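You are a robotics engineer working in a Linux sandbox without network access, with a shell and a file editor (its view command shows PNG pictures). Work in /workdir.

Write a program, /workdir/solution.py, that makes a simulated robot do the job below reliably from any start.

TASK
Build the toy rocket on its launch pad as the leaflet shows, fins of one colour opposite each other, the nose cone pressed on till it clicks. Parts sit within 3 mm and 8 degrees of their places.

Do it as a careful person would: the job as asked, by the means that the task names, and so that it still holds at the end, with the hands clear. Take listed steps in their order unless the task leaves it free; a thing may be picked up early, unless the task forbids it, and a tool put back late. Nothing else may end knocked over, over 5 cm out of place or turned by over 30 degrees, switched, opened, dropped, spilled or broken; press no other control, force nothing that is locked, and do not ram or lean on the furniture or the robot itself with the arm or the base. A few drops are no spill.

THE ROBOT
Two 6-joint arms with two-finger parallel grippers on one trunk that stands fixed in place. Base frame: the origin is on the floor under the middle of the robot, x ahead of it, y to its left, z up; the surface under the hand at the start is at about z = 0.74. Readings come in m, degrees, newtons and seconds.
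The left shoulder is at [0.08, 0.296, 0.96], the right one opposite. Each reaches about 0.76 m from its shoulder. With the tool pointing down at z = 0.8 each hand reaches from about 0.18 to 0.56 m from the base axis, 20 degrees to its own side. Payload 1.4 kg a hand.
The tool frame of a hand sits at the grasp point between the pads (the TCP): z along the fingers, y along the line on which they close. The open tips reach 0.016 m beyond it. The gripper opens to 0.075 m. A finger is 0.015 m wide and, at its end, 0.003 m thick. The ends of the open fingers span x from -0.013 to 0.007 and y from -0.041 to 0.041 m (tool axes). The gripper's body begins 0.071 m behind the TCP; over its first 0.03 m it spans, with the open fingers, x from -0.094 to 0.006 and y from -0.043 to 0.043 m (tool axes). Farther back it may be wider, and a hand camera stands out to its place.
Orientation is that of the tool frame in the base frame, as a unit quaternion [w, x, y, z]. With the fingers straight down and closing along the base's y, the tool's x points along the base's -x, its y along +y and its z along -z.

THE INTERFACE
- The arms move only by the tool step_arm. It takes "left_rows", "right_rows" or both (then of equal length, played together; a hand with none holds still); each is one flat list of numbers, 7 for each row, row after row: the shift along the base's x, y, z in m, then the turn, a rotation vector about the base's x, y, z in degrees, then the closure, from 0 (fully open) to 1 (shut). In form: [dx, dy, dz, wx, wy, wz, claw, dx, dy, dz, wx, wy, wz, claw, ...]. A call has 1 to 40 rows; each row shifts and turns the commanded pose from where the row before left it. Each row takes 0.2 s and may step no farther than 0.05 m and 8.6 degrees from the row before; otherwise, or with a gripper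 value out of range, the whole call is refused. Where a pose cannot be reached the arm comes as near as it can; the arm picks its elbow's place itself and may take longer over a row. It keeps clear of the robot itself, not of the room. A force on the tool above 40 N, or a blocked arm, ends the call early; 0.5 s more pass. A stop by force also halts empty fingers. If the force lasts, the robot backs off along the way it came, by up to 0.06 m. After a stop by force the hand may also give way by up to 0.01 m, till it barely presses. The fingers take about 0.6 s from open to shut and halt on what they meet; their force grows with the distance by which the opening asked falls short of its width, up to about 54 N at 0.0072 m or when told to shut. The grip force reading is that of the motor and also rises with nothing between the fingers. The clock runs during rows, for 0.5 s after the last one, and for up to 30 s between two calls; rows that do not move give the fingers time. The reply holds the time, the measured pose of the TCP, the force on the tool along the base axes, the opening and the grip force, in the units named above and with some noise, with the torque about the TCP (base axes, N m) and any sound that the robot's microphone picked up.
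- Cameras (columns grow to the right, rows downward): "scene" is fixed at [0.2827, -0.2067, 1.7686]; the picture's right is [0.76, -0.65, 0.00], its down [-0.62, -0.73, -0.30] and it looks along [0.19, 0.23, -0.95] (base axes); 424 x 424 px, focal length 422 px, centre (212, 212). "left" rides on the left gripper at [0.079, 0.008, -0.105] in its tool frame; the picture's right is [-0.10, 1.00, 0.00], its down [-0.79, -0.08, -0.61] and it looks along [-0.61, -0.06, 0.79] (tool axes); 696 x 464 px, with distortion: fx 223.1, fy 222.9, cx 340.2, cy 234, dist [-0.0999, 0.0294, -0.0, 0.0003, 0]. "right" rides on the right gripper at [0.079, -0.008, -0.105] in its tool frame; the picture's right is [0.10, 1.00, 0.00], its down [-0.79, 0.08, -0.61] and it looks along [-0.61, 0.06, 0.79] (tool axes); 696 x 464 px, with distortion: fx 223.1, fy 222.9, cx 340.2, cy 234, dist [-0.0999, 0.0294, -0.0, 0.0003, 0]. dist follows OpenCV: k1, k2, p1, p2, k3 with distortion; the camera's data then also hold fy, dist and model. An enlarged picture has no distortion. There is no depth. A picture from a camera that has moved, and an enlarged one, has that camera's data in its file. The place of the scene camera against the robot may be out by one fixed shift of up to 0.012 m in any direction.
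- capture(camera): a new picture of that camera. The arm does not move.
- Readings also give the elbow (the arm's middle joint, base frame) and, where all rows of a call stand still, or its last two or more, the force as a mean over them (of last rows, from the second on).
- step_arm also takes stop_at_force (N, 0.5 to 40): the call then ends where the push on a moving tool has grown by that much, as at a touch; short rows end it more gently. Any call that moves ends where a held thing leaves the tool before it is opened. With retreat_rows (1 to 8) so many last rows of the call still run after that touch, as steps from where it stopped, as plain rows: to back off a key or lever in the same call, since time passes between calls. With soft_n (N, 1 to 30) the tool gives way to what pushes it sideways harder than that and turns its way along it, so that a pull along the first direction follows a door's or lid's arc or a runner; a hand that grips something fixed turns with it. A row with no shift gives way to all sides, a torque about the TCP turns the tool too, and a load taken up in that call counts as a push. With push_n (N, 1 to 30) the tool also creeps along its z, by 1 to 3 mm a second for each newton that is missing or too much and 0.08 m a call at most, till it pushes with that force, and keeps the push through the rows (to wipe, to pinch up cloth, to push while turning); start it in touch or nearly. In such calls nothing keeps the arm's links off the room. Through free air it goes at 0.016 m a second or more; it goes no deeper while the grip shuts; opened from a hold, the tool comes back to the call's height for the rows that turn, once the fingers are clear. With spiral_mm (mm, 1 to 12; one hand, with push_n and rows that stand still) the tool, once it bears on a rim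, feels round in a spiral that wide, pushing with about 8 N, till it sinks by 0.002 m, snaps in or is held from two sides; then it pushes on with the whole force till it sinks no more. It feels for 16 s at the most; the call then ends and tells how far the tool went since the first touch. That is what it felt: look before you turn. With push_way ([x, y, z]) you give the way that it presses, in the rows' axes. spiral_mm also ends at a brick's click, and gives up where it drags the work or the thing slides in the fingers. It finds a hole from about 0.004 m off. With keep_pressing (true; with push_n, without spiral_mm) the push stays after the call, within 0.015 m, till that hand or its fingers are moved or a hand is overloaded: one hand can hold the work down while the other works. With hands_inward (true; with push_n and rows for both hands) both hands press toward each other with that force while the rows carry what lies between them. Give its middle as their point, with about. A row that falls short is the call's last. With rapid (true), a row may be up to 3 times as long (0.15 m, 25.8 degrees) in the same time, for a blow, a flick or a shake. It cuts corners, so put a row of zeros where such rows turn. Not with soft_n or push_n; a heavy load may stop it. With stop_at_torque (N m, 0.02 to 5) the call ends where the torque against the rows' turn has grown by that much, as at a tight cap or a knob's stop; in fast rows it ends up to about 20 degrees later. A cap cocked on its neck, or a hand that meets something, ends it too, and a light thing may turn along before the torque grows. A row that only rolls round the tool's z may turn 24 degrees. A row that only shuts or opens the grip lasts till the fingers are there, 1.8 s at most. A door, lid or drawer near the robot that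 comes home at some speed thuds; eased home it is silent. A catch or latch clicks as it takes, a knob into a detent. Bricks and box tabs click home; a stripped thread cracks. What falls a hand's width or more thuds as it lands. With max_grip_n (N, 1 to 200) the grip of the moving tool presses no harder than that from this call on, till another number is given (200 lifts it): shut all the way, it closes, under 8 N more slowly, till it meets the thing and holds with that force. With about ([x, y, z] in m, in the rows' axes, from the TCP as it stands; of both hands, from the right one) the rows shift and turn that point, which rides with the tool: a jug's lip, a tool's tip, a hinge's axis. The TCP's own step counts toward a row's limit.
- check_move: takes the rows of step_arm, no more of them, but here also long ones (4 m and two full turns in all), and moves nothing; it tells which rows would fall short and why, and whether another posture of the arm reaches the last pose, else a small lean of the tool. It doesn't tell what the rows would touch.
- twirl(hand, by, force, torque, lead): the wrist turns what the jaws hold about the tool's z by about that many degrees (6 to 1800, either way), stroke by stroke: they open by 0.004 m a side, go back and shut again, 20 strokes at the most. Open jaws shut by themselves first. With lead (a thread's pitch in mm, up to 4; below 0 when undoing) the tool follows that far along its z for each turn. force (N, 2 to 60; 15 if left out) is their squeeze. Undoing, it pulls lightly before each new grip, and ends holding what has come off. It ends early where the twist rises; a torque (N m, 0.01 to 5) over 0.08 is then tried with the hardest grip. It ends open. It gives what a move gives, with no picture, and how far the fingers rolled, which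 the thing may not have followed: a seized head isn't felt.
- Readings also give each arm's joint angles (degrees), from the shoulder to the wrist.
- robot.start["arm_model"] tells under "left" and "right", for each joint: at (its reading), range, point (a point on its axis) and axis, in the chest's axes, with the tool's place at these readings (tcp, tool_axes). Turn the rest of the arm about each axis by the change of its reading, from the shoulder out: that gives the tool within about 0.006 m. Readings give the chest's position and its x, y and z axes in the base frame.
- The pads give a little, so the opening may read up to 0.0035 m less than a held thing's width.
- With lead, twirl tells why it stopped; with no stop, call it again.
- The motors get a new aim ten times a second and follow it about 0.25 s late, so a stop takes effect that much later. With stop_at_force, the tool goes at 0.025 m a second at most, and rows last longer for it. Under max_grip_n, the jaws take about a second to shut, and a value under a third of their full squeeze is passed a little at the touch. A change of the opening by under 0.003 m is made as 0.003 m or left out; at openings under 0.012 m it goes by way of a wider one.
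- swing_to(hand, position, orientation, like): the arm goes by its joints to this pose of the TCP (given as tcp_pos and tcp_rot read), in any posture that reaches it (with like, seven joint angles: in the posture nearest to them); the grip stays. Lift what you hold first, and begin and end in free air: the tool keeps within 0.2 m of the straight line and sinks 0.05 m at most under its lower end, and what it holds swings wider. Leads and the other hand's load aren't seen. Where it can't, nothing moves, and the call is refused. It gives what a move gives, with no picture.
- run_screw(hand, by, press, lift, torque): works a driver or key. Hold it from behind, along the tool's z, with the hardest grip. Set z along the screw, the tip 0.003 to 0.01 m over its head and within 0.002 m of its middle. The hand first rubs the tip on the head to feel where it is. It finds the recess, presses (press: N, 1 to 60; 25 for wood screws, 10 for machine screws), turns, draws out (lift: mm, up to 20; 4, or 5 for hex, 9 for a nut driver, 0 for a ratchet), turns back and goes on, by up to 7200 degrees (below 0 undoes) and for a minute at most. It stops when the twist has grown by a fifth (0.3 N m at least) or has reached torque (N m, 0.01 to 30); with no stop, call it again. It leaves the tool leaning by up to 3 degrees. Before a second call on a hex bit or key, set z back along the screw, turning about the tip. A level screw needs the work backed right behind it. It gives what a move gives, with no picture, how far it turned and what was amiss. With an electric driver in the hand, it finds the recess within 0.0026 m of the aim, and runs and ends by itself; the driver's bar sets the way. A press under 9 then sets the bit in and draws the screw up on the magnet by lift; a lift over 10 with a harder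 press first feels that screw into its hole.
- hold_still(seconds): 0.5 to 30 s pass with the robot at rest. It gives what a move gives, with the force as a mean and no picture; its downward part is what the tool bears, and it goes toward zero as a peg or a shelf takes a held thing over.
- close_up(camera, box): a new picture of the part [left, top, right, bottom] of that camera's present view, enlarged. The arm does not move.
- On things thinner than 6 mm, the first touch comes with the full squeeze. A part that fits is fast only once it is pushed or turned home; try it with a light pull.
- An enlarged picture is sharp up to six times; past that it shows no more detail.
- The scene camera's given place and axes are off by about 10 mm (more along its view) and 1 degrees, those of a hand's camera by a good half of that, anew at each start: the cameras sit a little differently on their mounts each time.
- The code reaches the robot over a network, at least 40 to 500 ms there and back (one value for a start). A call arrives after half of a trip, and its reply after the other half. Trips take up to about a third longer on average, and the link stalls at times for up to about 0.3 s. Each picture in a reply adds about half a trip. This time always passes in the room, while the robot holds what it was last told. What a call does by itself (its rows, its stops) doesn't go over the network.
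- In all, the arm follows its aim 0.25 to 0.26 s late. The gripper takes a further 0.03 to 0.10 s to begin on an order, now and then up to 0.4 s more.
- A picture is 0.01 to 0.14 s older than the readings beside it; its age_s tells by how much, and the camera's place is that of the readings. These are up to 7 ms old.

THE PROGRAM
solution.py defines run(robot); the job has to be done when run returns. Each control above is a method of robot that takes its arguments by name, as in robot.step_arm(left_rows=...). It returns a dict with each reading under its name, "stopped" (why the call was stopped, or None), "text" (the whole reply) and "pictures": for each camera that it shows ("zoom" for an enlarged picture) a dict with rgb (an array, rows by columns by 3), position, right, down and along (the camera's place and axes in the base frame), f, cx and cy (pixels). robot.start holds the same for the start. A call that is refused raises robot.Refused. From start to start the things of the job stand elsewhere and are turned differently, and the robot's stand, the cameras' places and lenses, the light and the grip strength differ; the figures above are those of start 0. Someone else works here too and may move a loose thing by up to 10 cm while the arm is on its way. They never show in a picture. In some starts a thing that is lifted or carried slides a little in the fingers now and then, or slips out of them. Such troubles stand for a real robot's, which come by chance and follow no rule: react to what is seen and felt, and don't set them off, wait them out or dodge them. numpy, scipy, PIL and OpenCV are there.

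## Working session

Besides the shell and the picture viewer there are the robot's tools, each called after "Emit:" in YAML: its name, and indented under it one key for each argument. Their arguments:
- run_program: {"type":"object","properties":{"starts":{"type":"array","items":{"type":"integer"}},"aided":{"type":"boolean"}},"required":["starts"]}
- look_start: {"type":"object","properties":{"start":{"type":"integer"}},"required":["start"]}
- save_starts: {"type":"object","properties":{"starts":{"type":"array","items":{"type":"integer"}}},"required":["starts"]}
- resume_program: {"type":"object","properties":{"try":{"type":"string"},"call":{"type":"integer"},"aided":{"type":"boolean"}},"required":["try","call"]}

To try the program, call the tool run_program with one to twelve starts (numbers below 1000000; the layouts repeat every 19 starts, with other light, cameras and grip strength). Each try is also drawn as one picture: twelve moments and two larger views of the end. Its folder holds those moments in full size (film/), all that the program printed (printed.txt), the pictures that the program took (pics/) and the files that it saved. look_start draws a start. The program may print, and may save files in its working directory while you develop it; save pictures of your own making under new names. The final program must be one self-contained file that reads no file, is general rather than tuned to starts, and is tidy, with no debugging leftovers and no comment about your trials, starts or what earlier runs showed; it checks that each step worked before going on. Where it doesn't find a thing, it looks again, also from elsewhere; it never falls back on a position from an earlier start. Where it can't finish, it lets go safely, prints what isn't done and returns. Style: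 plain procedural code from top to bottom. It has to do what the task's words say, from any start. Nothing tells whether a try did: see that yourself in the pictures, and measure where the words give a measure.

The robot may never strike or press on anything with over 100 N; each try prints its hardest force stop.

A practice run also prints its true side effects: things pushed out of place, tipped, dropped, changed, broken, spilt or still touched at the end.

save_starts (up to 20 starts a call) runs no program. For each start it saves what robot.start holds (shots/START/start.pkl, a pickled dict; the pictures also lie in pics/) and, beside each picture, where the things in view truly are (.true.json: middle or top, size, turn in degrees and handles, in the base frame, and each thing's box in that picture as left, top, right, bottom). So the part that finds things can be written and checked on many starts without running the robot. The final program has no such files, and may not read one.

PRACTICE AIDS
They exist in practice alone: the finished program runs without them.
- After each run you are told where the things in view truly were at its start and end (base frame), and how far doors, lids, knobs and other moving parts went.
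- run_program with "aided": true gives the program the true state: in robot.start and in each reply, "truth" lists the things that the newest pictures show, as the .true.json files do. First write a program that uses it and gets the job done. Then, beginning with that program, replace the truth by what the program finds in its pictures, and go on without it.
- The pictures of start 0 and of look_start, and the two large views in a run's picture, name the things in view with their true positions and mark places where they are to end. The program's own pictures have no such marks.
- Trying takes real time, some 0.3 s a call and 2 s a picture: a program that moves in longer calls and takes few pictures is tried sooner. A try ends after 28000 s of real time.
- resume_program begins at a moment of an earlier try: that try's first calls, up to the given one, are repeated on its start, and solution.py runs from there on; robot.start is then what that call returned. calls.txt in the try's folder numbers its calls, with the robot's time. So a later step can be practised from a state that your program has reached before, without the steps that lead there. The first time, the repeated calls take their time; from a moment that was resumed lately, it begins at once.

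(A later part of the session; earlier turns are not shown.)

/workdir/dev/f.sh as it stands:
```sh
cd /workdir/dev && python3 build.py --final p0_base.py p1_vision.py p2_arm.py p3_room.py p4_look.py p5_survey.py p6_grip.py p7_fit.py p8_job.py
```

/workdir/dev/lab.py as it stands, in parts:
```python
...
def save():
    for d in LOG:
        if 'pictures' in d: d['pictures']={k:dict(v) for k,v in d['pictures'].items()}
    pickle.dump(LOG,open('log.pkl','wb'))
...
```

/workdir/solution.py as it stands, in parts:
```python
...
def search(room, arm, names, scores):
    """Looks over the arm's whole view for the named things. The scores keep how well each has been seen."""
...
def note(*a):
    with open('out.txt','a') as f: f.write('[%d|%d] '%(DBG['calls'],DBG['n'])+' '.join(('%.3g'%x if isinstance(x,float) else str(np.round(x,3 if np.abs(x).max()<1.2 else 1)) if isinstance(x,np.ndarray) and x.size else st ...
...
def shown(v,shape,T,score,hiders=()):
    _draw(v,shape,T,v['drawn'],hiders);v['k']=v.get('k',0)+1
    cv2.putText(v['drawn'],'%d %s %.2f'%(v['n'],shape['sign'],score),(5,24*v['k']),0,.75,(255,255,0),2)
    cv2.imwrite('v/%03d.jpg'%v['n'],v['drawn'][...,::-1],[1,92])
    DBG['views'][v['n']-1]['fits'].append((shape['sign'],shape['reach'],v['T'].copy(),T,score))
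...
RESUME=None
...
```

Emit:
run_program:
  starts: [760000,223]

```text
start 760000: the program ran to its end; ended at 936 s after 478 calls; force stops 0; side effects: none; picture: runs/038_start760000/film.png
truly, at the start (base frame, m): launch pad middle [0.506, 0.139, 0.791], turned -101.0 degrees; fin hub middle [0.334, 0.049, 0.782], turned 176.0 degrees; yellow rocket fin middle [0.432, -0.074, 0.775], turned 178.0 degrees; blue rocket fin middle [0.431, -0.11, 0.775], turned 178.0 degrees; yellow rocket fin middle [0.43, -0.146, 0.775], turned 178.0 degrees; blue rocket fin middle [0.428, -0.182, 0.775], turned 178.0 degrees; rocket body tube middle [0.505, 0.363, 0.796], turned -22.0 degrees; nose cone middle [0.331, 0.306, 0.769], turned -128.0 degrees; green project board middle [0.426, 0.062, 0.744], turned -92.0 degrees; fin holder middle [0.429, -0.128, 0.756], turned -92.0 degrees
truly, at the end (base frame, m): launch pad middle [0.44, 0.046, 0.791], turned -115.0 degrees; fin hub middle [0.44, 0.045, 0.796], turned -137.0 degrees; yellow rocket fin middle [0.466, 0.017, 0.789], turned -47.0 degrees; blue rocket fin middle [0.467, 0.071, 0.789], turned 43.0 degrees; yellow rocket fin middle [0.414, 0.073, 0.789], turned 133.0 degrees; blue rocket fin middle [0.412, 0.02, 0.789], turned -137.0 degrees; rocket body tube middle [0.439, 0.046, 0.86], turned -68.0 degrees; nose cone middle [0.439, 0.046, 0.929], turned 154.0 degrees; fin holder middle [0.429, -0.128, 0.756], turned -92.0 degrees; green project board middle [0.426, 0.062, 0.744], turned -92.0 degrees
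Trouble: the second blue fin is not in its place
The rocket is built.

start 223: the program ran to its end; ended at 1069 s after 519 calls; force stops 0; side effects: none; picture: runs/038_start223/film.png
truly, at the start (base frame, m): launch pad middle [0.525, 0.037, 0.791], turned -162.0 degrees; fin hub middle [0.375, 0.024, 0.782], turned 163.0 degrees; yellow rocket fin middle [0.414, -0.225, 0.775], turned -178.0 degrees; blue rocket fin middle [0.415, -0.261, 0.775], turned -178.0 degrees; yellow rocket fin middle [0.417, -0.297, 0.775], turned -178.0 degrees; blue rocket fin middle [0.418, -0.333, 0.775], turned -178.0 degrees; rocket body tube middle [0.443, 0.211, 0.796], turned -151.0 degrees; nose cone middle [0.314, 0.119, 0.769], turned 25.0 degrees; green project board middle [0.398, -0.09, 0.744], turned -88.0 degrees; fin holder middle [0.414, -0.279, 0.756], turned -88.0 degrees
truly, at the end (base frame, m): launch pad middle [0.433, 0.109, 0.791], turned -158.0 degrees; fin hub middle [0.433, 0.109, 0.796], turned 49.0 degrees; yellow rocket fin middle [0.404, 0.134, 0.789], turned 139.0 degrees; blue rocket fin middle [0.458, 0.137, 0.789], turned 49.0 degrees; yellow rocket fin middle [0.462, 0.084, 0.789], turned -40.0 degrees; blue rocket fin middle [0.408, 0.08, 0.789], turned -131.0 degrees; rocket body tube middle [0.433, 0.108, 0.86], turned -164.0 degrees; nose cone middle [0.433, 0.108, 0.929], turned -168.0 degrees; fin holder middle [0.414, -0.28, 0.756], turned -88.0 degrees; green project board middle [0.398, -0.09, 0.744], turned -88.0 degrees
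Trouble: the second blue fin is not in its place
The rocket is built.
```

```bash
cd /workdir/dev && sh f.sh && cd /workdir && grep -c "DEV\|note(\|shown(\|versus\|checkpoint\|pickle\|open(\|RESUME\|resumed\|stolen" solution.py; awk 'length>125{print FNR": "length}' solution.py; python3 -B - <<'EOF'
import ast,re,collections,builtins,symtable,importlib.util
src=open('/workdir/solution.py').read();tree=ast.parse(src)
print('3+ blank lines:',len(re.findall(r'\n\n\n\n',src)))
names=collections.Counter(n.id for n in ast.walk(tree) if isinstance(n,ast.Name) and isinstance(n.ctx,ast.Load))
for n in tree.body:
    if isinstance(n,ast.FunctionDef):
        if not names[n.name] and n.name!='run':print('unused function',n.name)
        st={x.id for x in ast.walk(n) if isinstance(x,ast.Name) and isinstance(x.ctx,ast.Store)}|{a.arg for a in n.args.args}
        ld={x.id for x in ast.walk(n) if isinstance(x,ast.Name) and isinstance(x.ctx,ast.Load)}
        if st-ld-{'_'}:print('unused in',n.name,st-ld-{'_'})
spec=importlib.util.spec_from_file_location('s','/workdir/solution.py');m=importlib.util.module_from_spec(spec);spec.loader.exec_module(m)
def walk(t):
    for s in t.get_symbols():
        if t.get_name()!='top' and s.is_global() and s.is_referenced() and not hasattr(m,s.get_name()) and not hasattr(builtins,s.get_name()):print('undefined',t.get_name(),s.get_name())
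    for c in t.get_children():walk(c)
walk(symtable.symtable(src,'s','exec'))
EOF
md5sum solution.py; cp solution.py dev/final_b.py
```

```text
0
3+ blank lines: 0
af30e01c047d7c3fb04a3c59eb29d9cf  solution.py
```

Emit:
run_program:
  starts: [38000,38001,38002,38003,38004,38005,38006,38007,38008,38009,38010,38011]

```text
start 38000: the program ran to its end; ended at 822 s after 443 calls; force stops 0; side effects: none; picture: runs/039_start38000/film.png
truly, at the start (base frame, m): launch pad middle [0.506, 0.139, 0.791], turned -101.0 degrees; fin hub middle [0.334, 0.049, 0.782], turned 176.0 degrees; yellow rocket fin middle [0.432, -0.074, 0.775], turned 178.0 degrees; blue rocket fin middle [0.431, -0.11, 0.775], turned 178.0 degrees; yellow rocket fin middle [0.43, -0.146, 0.775], turned 178.0 degrees; blue rocket fin middle [0.428, -0.182, 0.775], turned 178.0 degrees; rocket body tube middle [0.505, 0.363, 0.796], turned -22.0 degrees; nose cone middle [0.331, 0.306, 0.769], turned -128.0 degrees; fin holder middle [0.429, -0.128, 0.756], turned -92.0 degrees; green project board middle [0.426, 0.062, 0.744], turned -92.0 degrees
truly, at the end (base frame, m): launch pad middle [0.439, 0.046, 0.791], turned -113.0 degrees; fin hub middle [0.439, 0.046, 0.796], turned -138.0 degrees; yellow rocket fin middle [0.464, 0.018, 0.789], turned -48.0 degrees; blue rocket fin middle [0.467, 0.071, 0.789], turned 42.0 degrees; yellow rocket fin middle [0.413, 0.074, 0.789], turned 132.0 degrees; blue rocket fin middle [0.41, 0.021, 0.789], turned -138.0 degrees; rocket body tube middle [0.438, 0.045, 0.86], turned -76.0 degrees; nose cone middle [0.438, 0.045, 0.929], turned 164.0 degrees; fin holder middle [0.428, -0.13, 0.756], turned -91.0 degrees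; green project board middle [0.426, 0.062, 0.744], turned -92.0 degrees
Trouble: the left arm was stopped in row 30 (left hand): the held thing left the tool; the commanded pose is now the measured one
The rocket is built.

start 38001: the program ran to its end; ended at 794 s after 450 calls; force stops 0; side effects: none; picture: runs/039_start38001/film.png
truly, at the start (base frame, m): launch pad middle [0.567, 0.044, 0.791], turned 43.0 degrees; fin hub middle [0.353, 0.014, 0.782], turned -172.0 degrees; yellow rocket fin middle [0.445, -0.087, 0.775], turned -178.0 degrees; blue rocket fin middle [0.447, -0.123, 0.775], turned -178.0 degrees; yellow rocket fin middle [0.448, -0.159, 0.775], turned -178.0 degrees; blue rocket fin middle [0.449, -0.195, 0.775], turned -178.0 degrees; rocket body tube middle [0.435, 0.268, 0.796], turned 91.0 degrees; nose cone middle [0.463, 0.199, 0.769], turned -78.0 degrees; green project board middle [0.428, 0.048, 0.744], turned -88.0 degrees; fin holder middle [0.446, -0.141, 0.756], turned -88.0 degrees
truly, at the end (base frame, m): launch pad middle [0.452, 0.05, 0.791], turned 43.0 degrees; fin hub middle [0.452, 0.05, 0.796], turned -46.0 degrees; yellow rocket fin middle [0.477, 0.021, 0.789], turned -49.0 degrees; blue rocket fin middle [0.48, 0.075, 0.789], turned 41.0 degrees; yellow rocket fin middle [0.425, 0.077, 0.789], turned 136.0 degrees; blue rocket fin middle [0.424, 0.024, 0.789], turned -136.0 degrees; rocket body tube middle [0.452, 0.049, 0.86], turned 60.0 degrees; nose cone middle [0.452, 0.049, 0.929], turned 156.0 degrees; fin holder middle [0.446, -0.14, 0.756], turned -88.0 degrees; green project board middle [0.428, 0.048, 0.744], turned -88.0 degrees
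The rocket is built.

start 38002: the program ran to its end; ended at 818 s after 454 calls; force stops 0; side effects: none; picture: runs/039_start38002/film.png
truly, at the start (base frame, m): launch pad middle [0.535, -0.082, 0.79], turned 103.0 degrees; fin hub middle [0.355, 0.069, 0.782], turned -153.0 degrees; yellow rocket fin middle [0.382, -0.179, 0.775], turned 179.0 degrees; blue rocket fin middle [0.382, -0.215, 0.775], turned 179.0 degrees; yellow rocket fin middle [0.381, -0.251, 0.775], turned 179.0 degrees; blue rocket fin middle [0.38, -0.287, 0.775], turned 179.0 degrees; rocket body tube middle [0.393, 0.152, 0.796], turned 149.0 degrees; nose cone middle [0.494, 0.232, 0.769], turned -176.0 degrees; green project board middle [0.373, -0.043, 0.744], turned -91.0 degrees; fin holder middle [0.379, -0.233, 0.756], turned -91.0 degrees
truly, at the end (base frame, m): launch pad middle [0.422, -0.028, 0.791], turned 117.0 degrees; fin hub middle [0.422, -0.029, 0.796], turned -54.0 degrees; yellow rocket fin middle [0.445, -0.06, 0.789], turned -54.0 degrees; blue rocket fin middle [0.453, -0.007, 0.789], turned 36.0 degrees; yellow rocket fin middle [0.4, 0.002, 0.789], turned 126.0 degrees; blue rocket fin middle [0.391, -0.052, 0.789], turned -144.0 degrees; rocket body tube middle [0.422, -0.029, 0.86], turned 130.0 degrees; nose cone middle [0.422, -0.029, 0.929], turned 121.0 degrees; fin holder middle [0.379, -0.229, 0.756], turned -91.0 degrees; green project board middle [0.373, -0.043, 0.744], turned -91.0 degrees
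The rocket is built.

start 38003: the program ran to its end; ended at 983 s after 491 calls; force stops 0; side effects: none; picture: runs/039_start38003/film.png
truly, at the start (base frame, m): launch pad middle [0.498, 0.081, 0.791], turned -169.0 degrees; fin hub middle [0.324, 0.008, 0.782], turned -105.0 degrees; yellow rocket fin middle [0.433, -0.07, 0.775], turned -177.0 degrees; blue rocket fin middle [0.435, -0.106, 0.775], turned -177.0 degrees; yellow rocket fin middle [0.437, -0.142, 0.775], turned -177.0 degrees; blue rocket fin middle [0.439, -0.178, 0.775], turned -177.0 degrees; rocket body tube middle [0.531, 0.229, 0.796], turned -167.0 degrees; nose cone middle [0.326, 0.287, 0.769], turned 157.0 degrees; green project board middle [0.413, 0.065, 0.744], turned -87.0 degrees; fin holder middle [0.434, -0.124, 0.756], turned -87.0 degrees; rocket leaflet middle [0.694, 0.007, 0.873], turned -90.0 degrees
truly, at the end (base frame, m): launch pad middle [0.444, 0.068, 0.791], turned -166.0 degrees; fin hub middle [0.444, 0.068, 0.796], turned 138.0 degrees; yellow rocket fin middle [0.416, 0.094, 0.789], turned 138.0 degrees; blue rocket fin middle [0.469, 0.096, 0.789], turned 48.0 degrees; yellow rocket fin middle [0.472, 0.042, 0.789], turned -42.0 degrees; blue rocket fin middle [0.418, 0.04, 0.789], turned -133.0 degrees; rocket body tube middle [0.444, 0.068, 0.86], turned 173.0 degrees; nose cone middle [0.444, 0.068, 0.929], turned -173.0 degrees; fin holder middle [0.434, -0.124, 0.756], turned -86.0 degrees; green project board middle [0.413, 0.065, 0.744], turned -87.0 degrees
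Trouble: the hub is not where it was
The rocket is built.

start 38004: the program ran to its end; ended at 1475 s after 836 calls; force stops 0; side effects: none; picture: runs/039_start38004/film.png
truly, at the start (base frame, m): launch pad middle [0.483, 0.041, 0.791], turned -8.0 degrees; fin hub middle [0.335, 0.089, 0.782], turned -108.0 degrees; yellow rocket fin middle [0.359, -0.092, 0.775], turned -179.0 degrees; blue rocket fin middle [0.36, -0.128, 0.775], turned -179.0 degrees; yellow rocket fin middle [0.36, -0.164, 0.775], turned -179.0 degrees; blue rocket fin middle [0.361, -0.2, 0.775], turned -179.0 degrees; rocket body tube middle [0.378, 0.359, 0.796], turned -31.0 degrees; nose cone middle [0.477, 0.164, 0.769], turned -20.0 degrees; fin holder middle [0.358, -0.146, 0.756], turned -89.0 degrees; green project board middle [0.346, 0.044, 0.744], turned -89.0 degrees
truly, at the end (base frame, m): launch pad middle [0.429, 0.025, 0.791], turned -12.0 degrees; fin hub middle [0.43, 0.025, 0.796], turned 128.0 degrees; yellow rocket fin middle [0.407, 0.055, 0.789], turned 128.0 degrees; blue rocket fin middle [0.46, 0.048, 0.789], turned 38.0 degrees; yellow rocket fin middle [0.453, -0.005, 0.789], turned -52.0 degrees; blue rocket fin middle [0.4, 0.001, 0.789], turned -142.0 degrees; rocket body tube middle [0.429, 0.024, 0.86], turned -81.0 degrees; nose cone middle [0.713, 0.204, 0.774], turned 163.0 degrees; fin holder middle [0.358, -0.144, 0.756], turned -89.0 degrees; green project board middle [0.346, 0.044, 0.744], turned -89.0 degrees
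Trouble: the left arm was stopped in row 36 (left hand): the held thing left the tool; the commanded pose is now the measured one
Trouble: the cone is not where it was
Trouble: can't find the cone
Trouble: the cone is not where it was
Trouble: the cone is not where it was
Trouble: the cone is not where it was
Trouble: the cone is not where it was
Not done: the nose cone

start 38005: the program ran to its end; ended at 743 s after 397 calls; force stops 0; side effects: none; picture: runs/039_start38005/film.png
truly, at the start (base frame, m): launch pad middle [0.556, 0.097, 0.791], turned 170.0 degrees; fin hub middle [0.383, 0.175, 0.782], turned 36.0 degrees; yellow rocket fin middle [0.493, -0.041, 0.775], turned -178.0 degrees; blue rocket fin middle [0.494, -0.077, 0.775], turned -178.0 degrees; yellow rocket fin middle [0.496, -0.113, 0.775], turned -178.0 degrees; blue rocket fin middle [0.497, -0.149, 0.775], turned -178.0 degrees; rocket body tube middle [0.594, 0.284, 0.796], turned -5.0 degrees; nose cone middle [0.422, 0.299, 0.769], turned -84.0 degrees; green project board middle [0.476, 0.094, 0.744], turned -88.0 degrees; fin holder middle [0.493, -0.095, 0.756], turned -88.0 degrees
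truly, at the end (base frame, m): launch pad middle [0.39, 0.049, 0.791], turned 154.0 degrees; fin hub middle [0.39, 0.049, 0.796], turned 135.0 degrees; yellow rocket fin middle [0.417, 0.022, 0.789], turned -46.0 degrees; blue rocket fin middle [0.417, 0.076, 0.789], turned 45.0 degrees; yellow rocket fin middle [0.364, 0.076, 0.789], turned 135.0 degrees; blue rocket fin middle [0.364, 0.022, 0.789], turned -133.0 degrees; rocket body tube middle [0.391, 0.049, 0.86], turned -49.0 degrees; nose cone middle [0.391, 0.049, 0.929], turned 168.0 degrees; green project board middle [0.476, 0.094, 0.744], turned -88.0 degrees; fin holder middle [0.493, -0.097, 0.756], turned -89.0 degrees
The rocket is built.

start 38006: the program ran to its end; ended at 957 s after 508 calls; force stops 0; side effects: none; picture: runs/039_start38006/film.png
truly, at the start (base frame, m): launch pad middle [0.513, 0.099, 0.791], turned -104.0 degrees; fin hub middle [0.325, 0.187, 0.782], turned -128.0 degrees; yellow rocket fin middle [0.415, -0.042, 0.775], turned 178.0 degrees; blue rocket fin middle [0.414, -0.078, 0.775], turned 178.0 degrees; yellow rocket fin middle [0.412, -0.114, 0.775], turned 178.0 degrees; blue rocket fin middle [0.411, -0.15, 0.775], turned 178.0 degrees; rocket body tube middle [0.349, 0.261, 0.796], turned 58.0 degrees; nose cone middle [0.44, 0.273, 0.769], turned -105.0 degrees; fin holder middle [0.411, -0.096, 0.756], turned -92.0 degrees; green project board middle [0.409, 0.095, 0.744], turned -92.0 degrees
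truly, at the end (base frame, m): launch pad middle [0.393, 0.07, 0.791], turned -120.0 degrees; fin hub middle [0.393, 0.069, 0.796], turned -42.0 degrees; yellow rocket fin middle [0.422, 0.044, 0.789], turned -42.0 degrees; blue rocket fin middle [0.418, 0.098, 0.789], turned 48.0 degrees; yellow rocket fin middle [0.365, 0.095, 0.789], turned 138.0 degrees; blue rocket fin middle [0.368, 0.041, 0.789], turned -132.0 degrees; rocket body tube middle [0.393, 0.069, 0.86], turned 28.0 degrees; nose cone middle [0.393, 0.069, 0.929], turned -51.0 degrees; green project board middle [0.409, 0.095, 0.744], turned -92.0 degrees; fin holder middle [0.411, -0.1, 0.756], turned -92.0 degrees
Trouble: the pad is not where it was
Trouble: the left arm was stopped in row 8 (left hand): the held thing left the tool; the commanded pose is now the measured one
The rocket is built.

start 38007: the program ran to its end; ended at 799 s after 401 calls; force stops 0; side effects: none; picture: runs/039_start38007/film.png
truly, at the start (base frame, m): launch pad middle [0.399, 0.008, 0.791], turned -145.0 degrees; fin hub middle [0.274, -0.096, 0.782], turned -24.0 degrees; yellow rocket fin middle [0.359, -0.201, 0.775], turned -178.0 degrees; blue rocket fin middle [0.36, -0.237, 0.775], turned -178.0 degrees; yellow rocket fin middle [0.362, -0.273, 0.775], turned -178.0 degrees; blue rocket fin middle [0.363, -0.309, 0.775], turned -178.0 degrees; rocket body tube middle [0.468, 0.147, 0.796], turned 137.0 degrees; nose cone middle [0.275, 0.216, 0.769], turned 68.0 degrees; fin holder middle [0.359, -0.255, 0.756], turned -88.0 degrees; green project board middle [0.343, -0.066, 0.744], turned -88.0 degrees
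truly, at the end (base frame, m): launch pad middle [0.399, 0.008, 0.791], turned -145.0 degrees; fin hub middle [0.4, 0.008, 0.796], turned -139.0 degrees; yellow rocket fin middle [0.374, 0.037, 0.789], turned 131.0 degrees; blue rocket fin middle [0.428, 0.033, 0.789], turned 41.0 degrees; yellow rocket fin middle [0.424, -0.021, 0.789], turned -49.0 degrees; blue rocket fin middle [0.37, -0.017, 0.789], turned -139.0 degrees; rocket body tube middle [0.4, 0.008, 0.86], turned 113.0 degrees; nose cone middle [0.4, 0.008, 0.929], turned 134.0 degrees; fin holder middle [0.359, -0.255, 0.756], turned -88.0 degrees; green project board middle [0.343, -0.066, 0.744], turned -88.0 degrees
The rocket is built.

start 38008: the program ran to its end; ended at 865 s after 459 calls; force stops 0; side effects: none; picture: runs/039_start38008/film.png
truly, at the start (base frame, m): launch pad middle [0.393, 0.15, 0.791], turned -105.0 degrees; fin hub middle [0.279, 0.159, 0.782], turned -67.0 degrees; yellow rocket fin middle [0.351, -0.04, 0.775], turned -178.0 degrees; blue rocket fin middle [0.352, -0.076, 0.775], turned -178.0 degrees; yellow rocket fin middle [0.353, -0.112, 0.775], turned -178.0 degrees; blue rocket fin middle [0.354, -0.148, 0.775], turned -178.0 degrees; rocket body tube middle [0.364, 0.492, 0.761], turned -4.0 degrees; nose cone middle [0.283, -0.03, 0.769], turned 21.0 degrees; fin holder middle [0.351, -0.094, 0.756], turned -88.0 degrees; green project board middle [0.335, 0.095, 0.744], turned -88.0 degrees
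truly, at the end (base frame, m): launch pad middle [0.391, 0.069, 0.791], turned -117.0 degrees; fin hub middle [0.391, 0.068, 0.796], turned -132.0 degrees; yellow rocket fin middle [0.363, 0.094, 0.789], turned 138.0 degrees; blue rocket fin middle [0.416, 0.097, 0.789], turned 48.0 degrees; yellow rocket fin middle [0.42, 0.043, 0.789], turned -42.0 degrees; blue rocket fin middle [0.366, 0.04, 0.789], turned -133.0 degrees; rocket body tube middle [0.392, 0.068, 0.86], turned -81.0 degrees; nose cone middle [0.392, 0.068, 0.929], turned 176.0 degrees; fin holder middle [0.35, -0.094, 0.756], turned -89.0 degrees; green project board middle [0.335, 0.095, 0.744], turned -88.0 degrees
The rocket is built.

start 38009: the program ran to its end; ended at 931 s after 499 calls; force stops 0; side effects: none; picture: runs/039_start38009/film.png
truly, at the start (base frame, m): launch pad middle [0.488, 0.15, 0.791], turned 74.0 degrees; fin hub middle [0.273, 0.139, 0.782], turned 32.0 degrees; yellow rocket fin middle [0.359, -0.047, 0.775], turned 180.0 degrees; blue rocket fin middle [0.359, -0.083, 0.775], turned 180.0 degrees; yellow rocket fin middle [0.359, -0.119, 0.775], turned 180.0 degrees; blue rocket fin middle [0.359, -0.155, 0.775], turned 180.0 degrees; rocket body tube middle [0.413, 0.491, 0.761], turned -3.0 degrees; nose cone middle [0.382, 0.232, 0.769], turned -55.0 degrees; fin holder middle [0.357, -0.101, 0.756], turned -90.0 degrees; green project board middle [0.347, 0.089, 0.744], turned -90.0 degrees; rocket leaflet middle [0.731, 0.106, 0.873], turned -86.0 degrees
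truly, at the end (base frame, m): launch pad middle [0.398, 0.069, 0.791], turned 61.0 degrees; fin hub middle [0.398, 0.068, 0.796], turned -42.0 degrees; yellow rocket fin middle [0.37, 0.094, 0.789], turned 138.0 degrees; blue rocket fin middle [0.423, 0.097, 0.789], turned 48.0 degrees; yellow rocket fin middle [0.426, 0.043, 0.789], turned -42.0 degrees; blue rocket fin middle [0.373, 0.04, 0.789], turned -132.0 degrees; rocket body tube middle [0.398, 0.069, 0.86], turned 148.0 degrees; nose cone middle [0.398, 0.069, 0.929], turned 110.0 degrees; fin holder middle [0.357, -0.1, 0.756], turned -90.0 degrees; green project board middle [0.347, 0.089, 0.744], turned -90.0 degrees
Trouble: the left arm was stopped in row 14 (left hand): the held thing left the tool; the commanded pose is now the measured one
The rocket is built.

start 38010: the program ran to its end; ended at 822 s after 427 calls; force stops 0; side effects: none; picture: runs/039_start38010/film.png
truly, at the start (base frame, m): launch pad middle [0.428, 0.167, 0.791], turned 128.0 degrees; fin hub middle [0.244, 0.107, 0.782], turned -68.0 degrees; yellow rocket fin middle [0.34, -0.084, 0.775], turned 177.0 degrees; blue rocket fin middle [0.338, -0.12, 0.775], turned 177.0 degrees; yellow rocket fin middle [0.336, -0.156, 0.775], turned 177.0 degrees; blue rocket fin middle [0.334, -0.192, 0.775], turned 177.0 degrees; rocket body tube middle [0.405, 0.327, 0.796], turned 119.0 degrees; nose cone middle [0.251, 0.277, 0.769], turned -9.0 degrees; fin holder middle [0.336, -0.138, 0.756], turned -93.0 degrees; green project board middle [0.337, 0.053, 0.744], turned -93.0 degrees
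truly, at the end (base frame, m): launch pad middle [0.394, 0.041, 0.791], turned 114.0 degrees; fin hub middle [0.395, 0.041, 0.796], turned -45.0 degrees; yellow rocket fin middle [0.422, 0.014, 0.789], turned -45.0 degrees; blue rocket fin middle [0.421, 0.068, 0.789], turned 45.0 degrees; yellow rocket fin middle [0.367, 0.068, 0.789], turned 135.0 degrees; blue rocket fin middle [0.368, 0.014, 0.789], turned -135.0 degrees; rocket body tube middle [0.395, 0.04, 0.86], turned 72.0 degrees; nose cone middle [0.395, 0.04, 0.929], turned 123.0 degrees; fin holder middle [0.336, -0.135, 0.756], turned -95.0 degrees; green project board middle [0.337, 0.053, 0.744], turned -93.0 degrees
The rocket is built.

start 38011: the program ran to its end; ended at 891 s after 421 calls; force stops 0; side effects: none; picture: runs/039_start38011/film.png
truly, at the start (base frame, m): launch pad middle [0.406, 0.026, 0.791], turned 126.0 degrees; fin hub middle [0.242, 0.083, 0.782], turned -116.0 degrees; yellow rocket fin middle [0.353, -0.141, 0.775], turned 179.0 degrees; blue rocket fin middle [0.352, -0.177, 0.775], turned 179.0 degrees; yellow rocket fin middle [0.352, -0.213, 0.775], turned 179.0 degrees; blue rocket fin middle [0.351, -0.249, 0.775], turned 179.0 degrees; rocket body tube middle [0.346, 0.18, 0.796], turned 166.0 degrees; nose cone middle [0.454, 0.177, 0.769], turned 137.0 degrees; fin holder middle [0.35, -0.195, 0.756], turned -91.0 degrees; green project board middle [0.342, -0.005, 0.744], turned -91.0 degrees; rocket leaflet middle [0.674, 0.07, 0.873], turned -109.0 degrees
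truly, at the end (base frame, m): launch pad middle [0.406, 0.026, 0.791], turned 126.0 degrees; fin hub middle [0.406, 0.026, 0.796], turned 133.0 degrees; yellow rocket fin middle [0.38, 0.054, 0.789], turned 133.0 degrees; blue rocket fin middle [0.434, 0.052, 0.789], turned 43.0 degrees; yellow rocket fin middle [0.432, -0.002, 0.789], turned -47.0 degrees; blue rocket fin middle [0.378, 0.0, 0.789], turned -137.0 degrees; rocket body tube middle [0.406, 0.027, 0.86], turned 154.0 degrees; nose cone middle [0.406, 0.027, 0.929], turned 144.0 degrees; fin holder middle [0.35, -0.193, 0.756], turned -89.0 degrees
The rocket is built.
```

```bash
cd /workdir/dev && md5sum ../solution.py && python3 - <<'EOF'
import glob,re
for f in sorted(glob.glob('/workdir/runs/02[3-9]*/out.txt')+glob.glob('/workdir/runs/03*/out.txt')):
    L=open(f).read().split('\n');last=None;grip=None
    for i,l in enumerate(L):
        if ' at grip ' in l:last=l
        if '] plan ' in l:grip=l
        if 'TROUBLE' in l and 'left the tool' in l and last:
            c=int(l[1:].split('|')[0]);c0=int(last[1:].split('|')[0])
            print(f.split('/')[3],re.search(r'at grip ([a-z ]+)',last)[1],'calls since grip',c-c0,re.search(r'row \d+',l)[0])
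EOF
```

```text
af30e01c047d7c3fb04a3c59eb29d9cf  ../solution.py
023_start11 cone  calls since grip 5 row 7
023_start13 cone  calls since grip 5 row 7
023_start13 cone  calls since grip 3 row 7
023_start18 pad  calls since grip 3 row 9
023_start18 cone  calls since grip 3 row 9
023_start5 pad  calls since grip 5 row 7
023_start5 hub  calls since grip 5 row 10
025_start7 first blue fin  calls since grip 3 row 8
028_start119 first blue fin  calls since grip 3 row 11
029_start130 cone  calls since grip 3 row 7
030_start213 cone  calls since grip 5 row 36
030_start225 second yellow fin  calls since grip 3 row 9
030_start227 hub  calls since grip 3 row 9
030_start227 hub  calls since grip 9 row 7
031_start314 pad  calls since grip 5 row 8
031_start314 pad  calls since grip 3 row 9
032_start225 hub  calls since grip 2 row 4
032_start225 cone  calls since grip 38 row 11
033_start225 cone  calls since grip 5 row 40
033_start225 cone  calls since grip 6 row 1
035_start318 pad  calls since grip 5 row 10
```

View /workdir/runs/039_start38004/film.png

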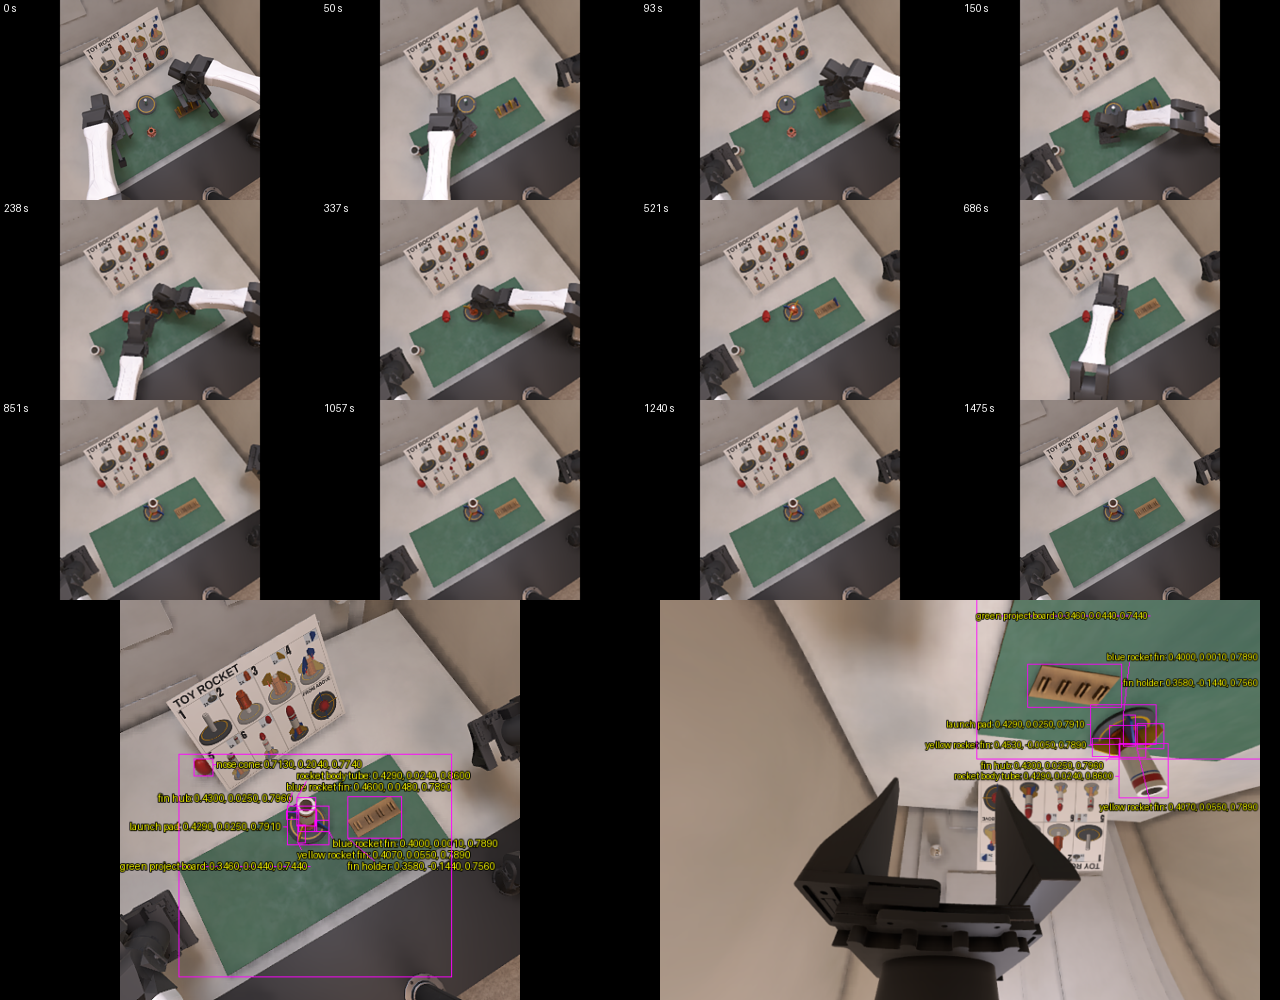

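```bash
cd /workdir && md5sum solution.py dev/final_b.py && wc -l solution.py && ls runs | tail -15 && ls runs/039* | head -40
```

```text
af30e01c047d7c3fb04a3c59eb29d9cf  solution.py
af30e01c047d7c3fb04a3c59eb29d9cf  dev/final_b.py
2269 solution.py
037_start760006
038_start223
038_start760000
039_start38000
039_start38001
039_start38002
039_start38003
039_start38004
039_start38005
039_start38006
039_start38007
039_start38008
039_start38009
039_start38010
039_start38011
runs/039_start38000:
calls.txt
film
film.png
pics
printed.txt
solution.py

runs/039_start38001:
calls.txt
film
film.png
pics
printed.txt
solution.py

runs/039_start38002:
calls.txt
film
film.png
pics
printed.txt
solution.py

runs/039_start38003:
calls.txt
film
film.png
pics
printed.txt
solution.py

runs/039_start38004:
calls.txt
film
film.png
pics
printed.txt
solution.py
```

```bash
cd /workdir && for d in runs/039_start380*; do echo "== $d"; cat $d/printed.txt | tail -8; ls $d/pics | grep zoom.png | tail -3; done; python3 - <<'E'
import glob
from PIL import Image, ImageDraw
ds=sorted(glob.glob('/workdir/runs/039_start380*'))
W=380
M=Image.new('RGB',(W*4,W*3),'white')
for i,d in enumerate(ds):
    z=sorted(glob.glob(d+'/pics/*_zoom.png'))
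    if not z: continue
    im=Image.open(z[-1]).convert('RGB'); im.thumbnail((W,W))
    ImageDraw.Draw(im).text((4,4),d[-5:],fill=(255,0,0))
    M.paste(im,((i%4)*W,(i//4)*W))
M.save('/tmp/m039.png')
E
```

```text
== runs/039_start38000
Trouble: the left arm was stopped in row 30 (left hand): the held thing left the tool; the commanded pose is now the measured one
The rocket is built.
473_zoom.png
475_zoom.png
493_zoom.png
== runs/039_start38001
The rocket is built.
484_zoom.png
488_zoom.png
500_zoom.png
== runs/039_start38002
The rocket is built.
480_zoom.png
485_zoom.png
503_zoom.png
== runs/039_start38003
Trouble: the hub is not where it was
The rocket is built.
523_zoom.png
526_zoom.png
544_zoom.png
== runs/039_start38004
Trouble: the left arm was stopped in row 36 (left hand): the held thing left the tool; the commanded pose is now the measured one
Trouble: the cone is not where it was
Trouble: can't find the cone
Trouble: the cone is not where it was
Trouble: the cone is not where it was
Trouble: the cone is not where it was
Trouble: the cone is not where it was
Not done: the nose cone
892_zoom.png
895_zoom.png
898_zoom.png
== runs/039_start38005
The rocket is built.
428_zoom.png
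432_zoom.png
444_zoom.png
== runs/039_start38006
Trouble: the pad is not where it was
Trouble: the left arm was stopped in row 8 (left hand): the held thing left the tool; the commanded pose is now the measured one
The rocket is built.
545_zoom.png
548_zoom.png
561_zoom.png
== runs/039_start38007
The rocket is built.
436_zoom.png
438_zoom.png
451_zoom.png
== runs/039_start38008
The rocket is built.
496_zoom.png
498_zoom.png
510_zoom.png
== runs/039_start38009
Trouble: the left arm was stopped in row 14 (left hand): the held thing left the tool; the commanded pose is now the measured one
The rocket is built.
530_zoom.png
536_zoom.png
552_zoom.png
== runs/039_start38010
The rocket is built.
462_zoom.png
465_zoom.png
478_zoom.png
== runs/039_start38011
The rocket is built.
455_zoom.png
460_zoom.png
471_zoom.png
```

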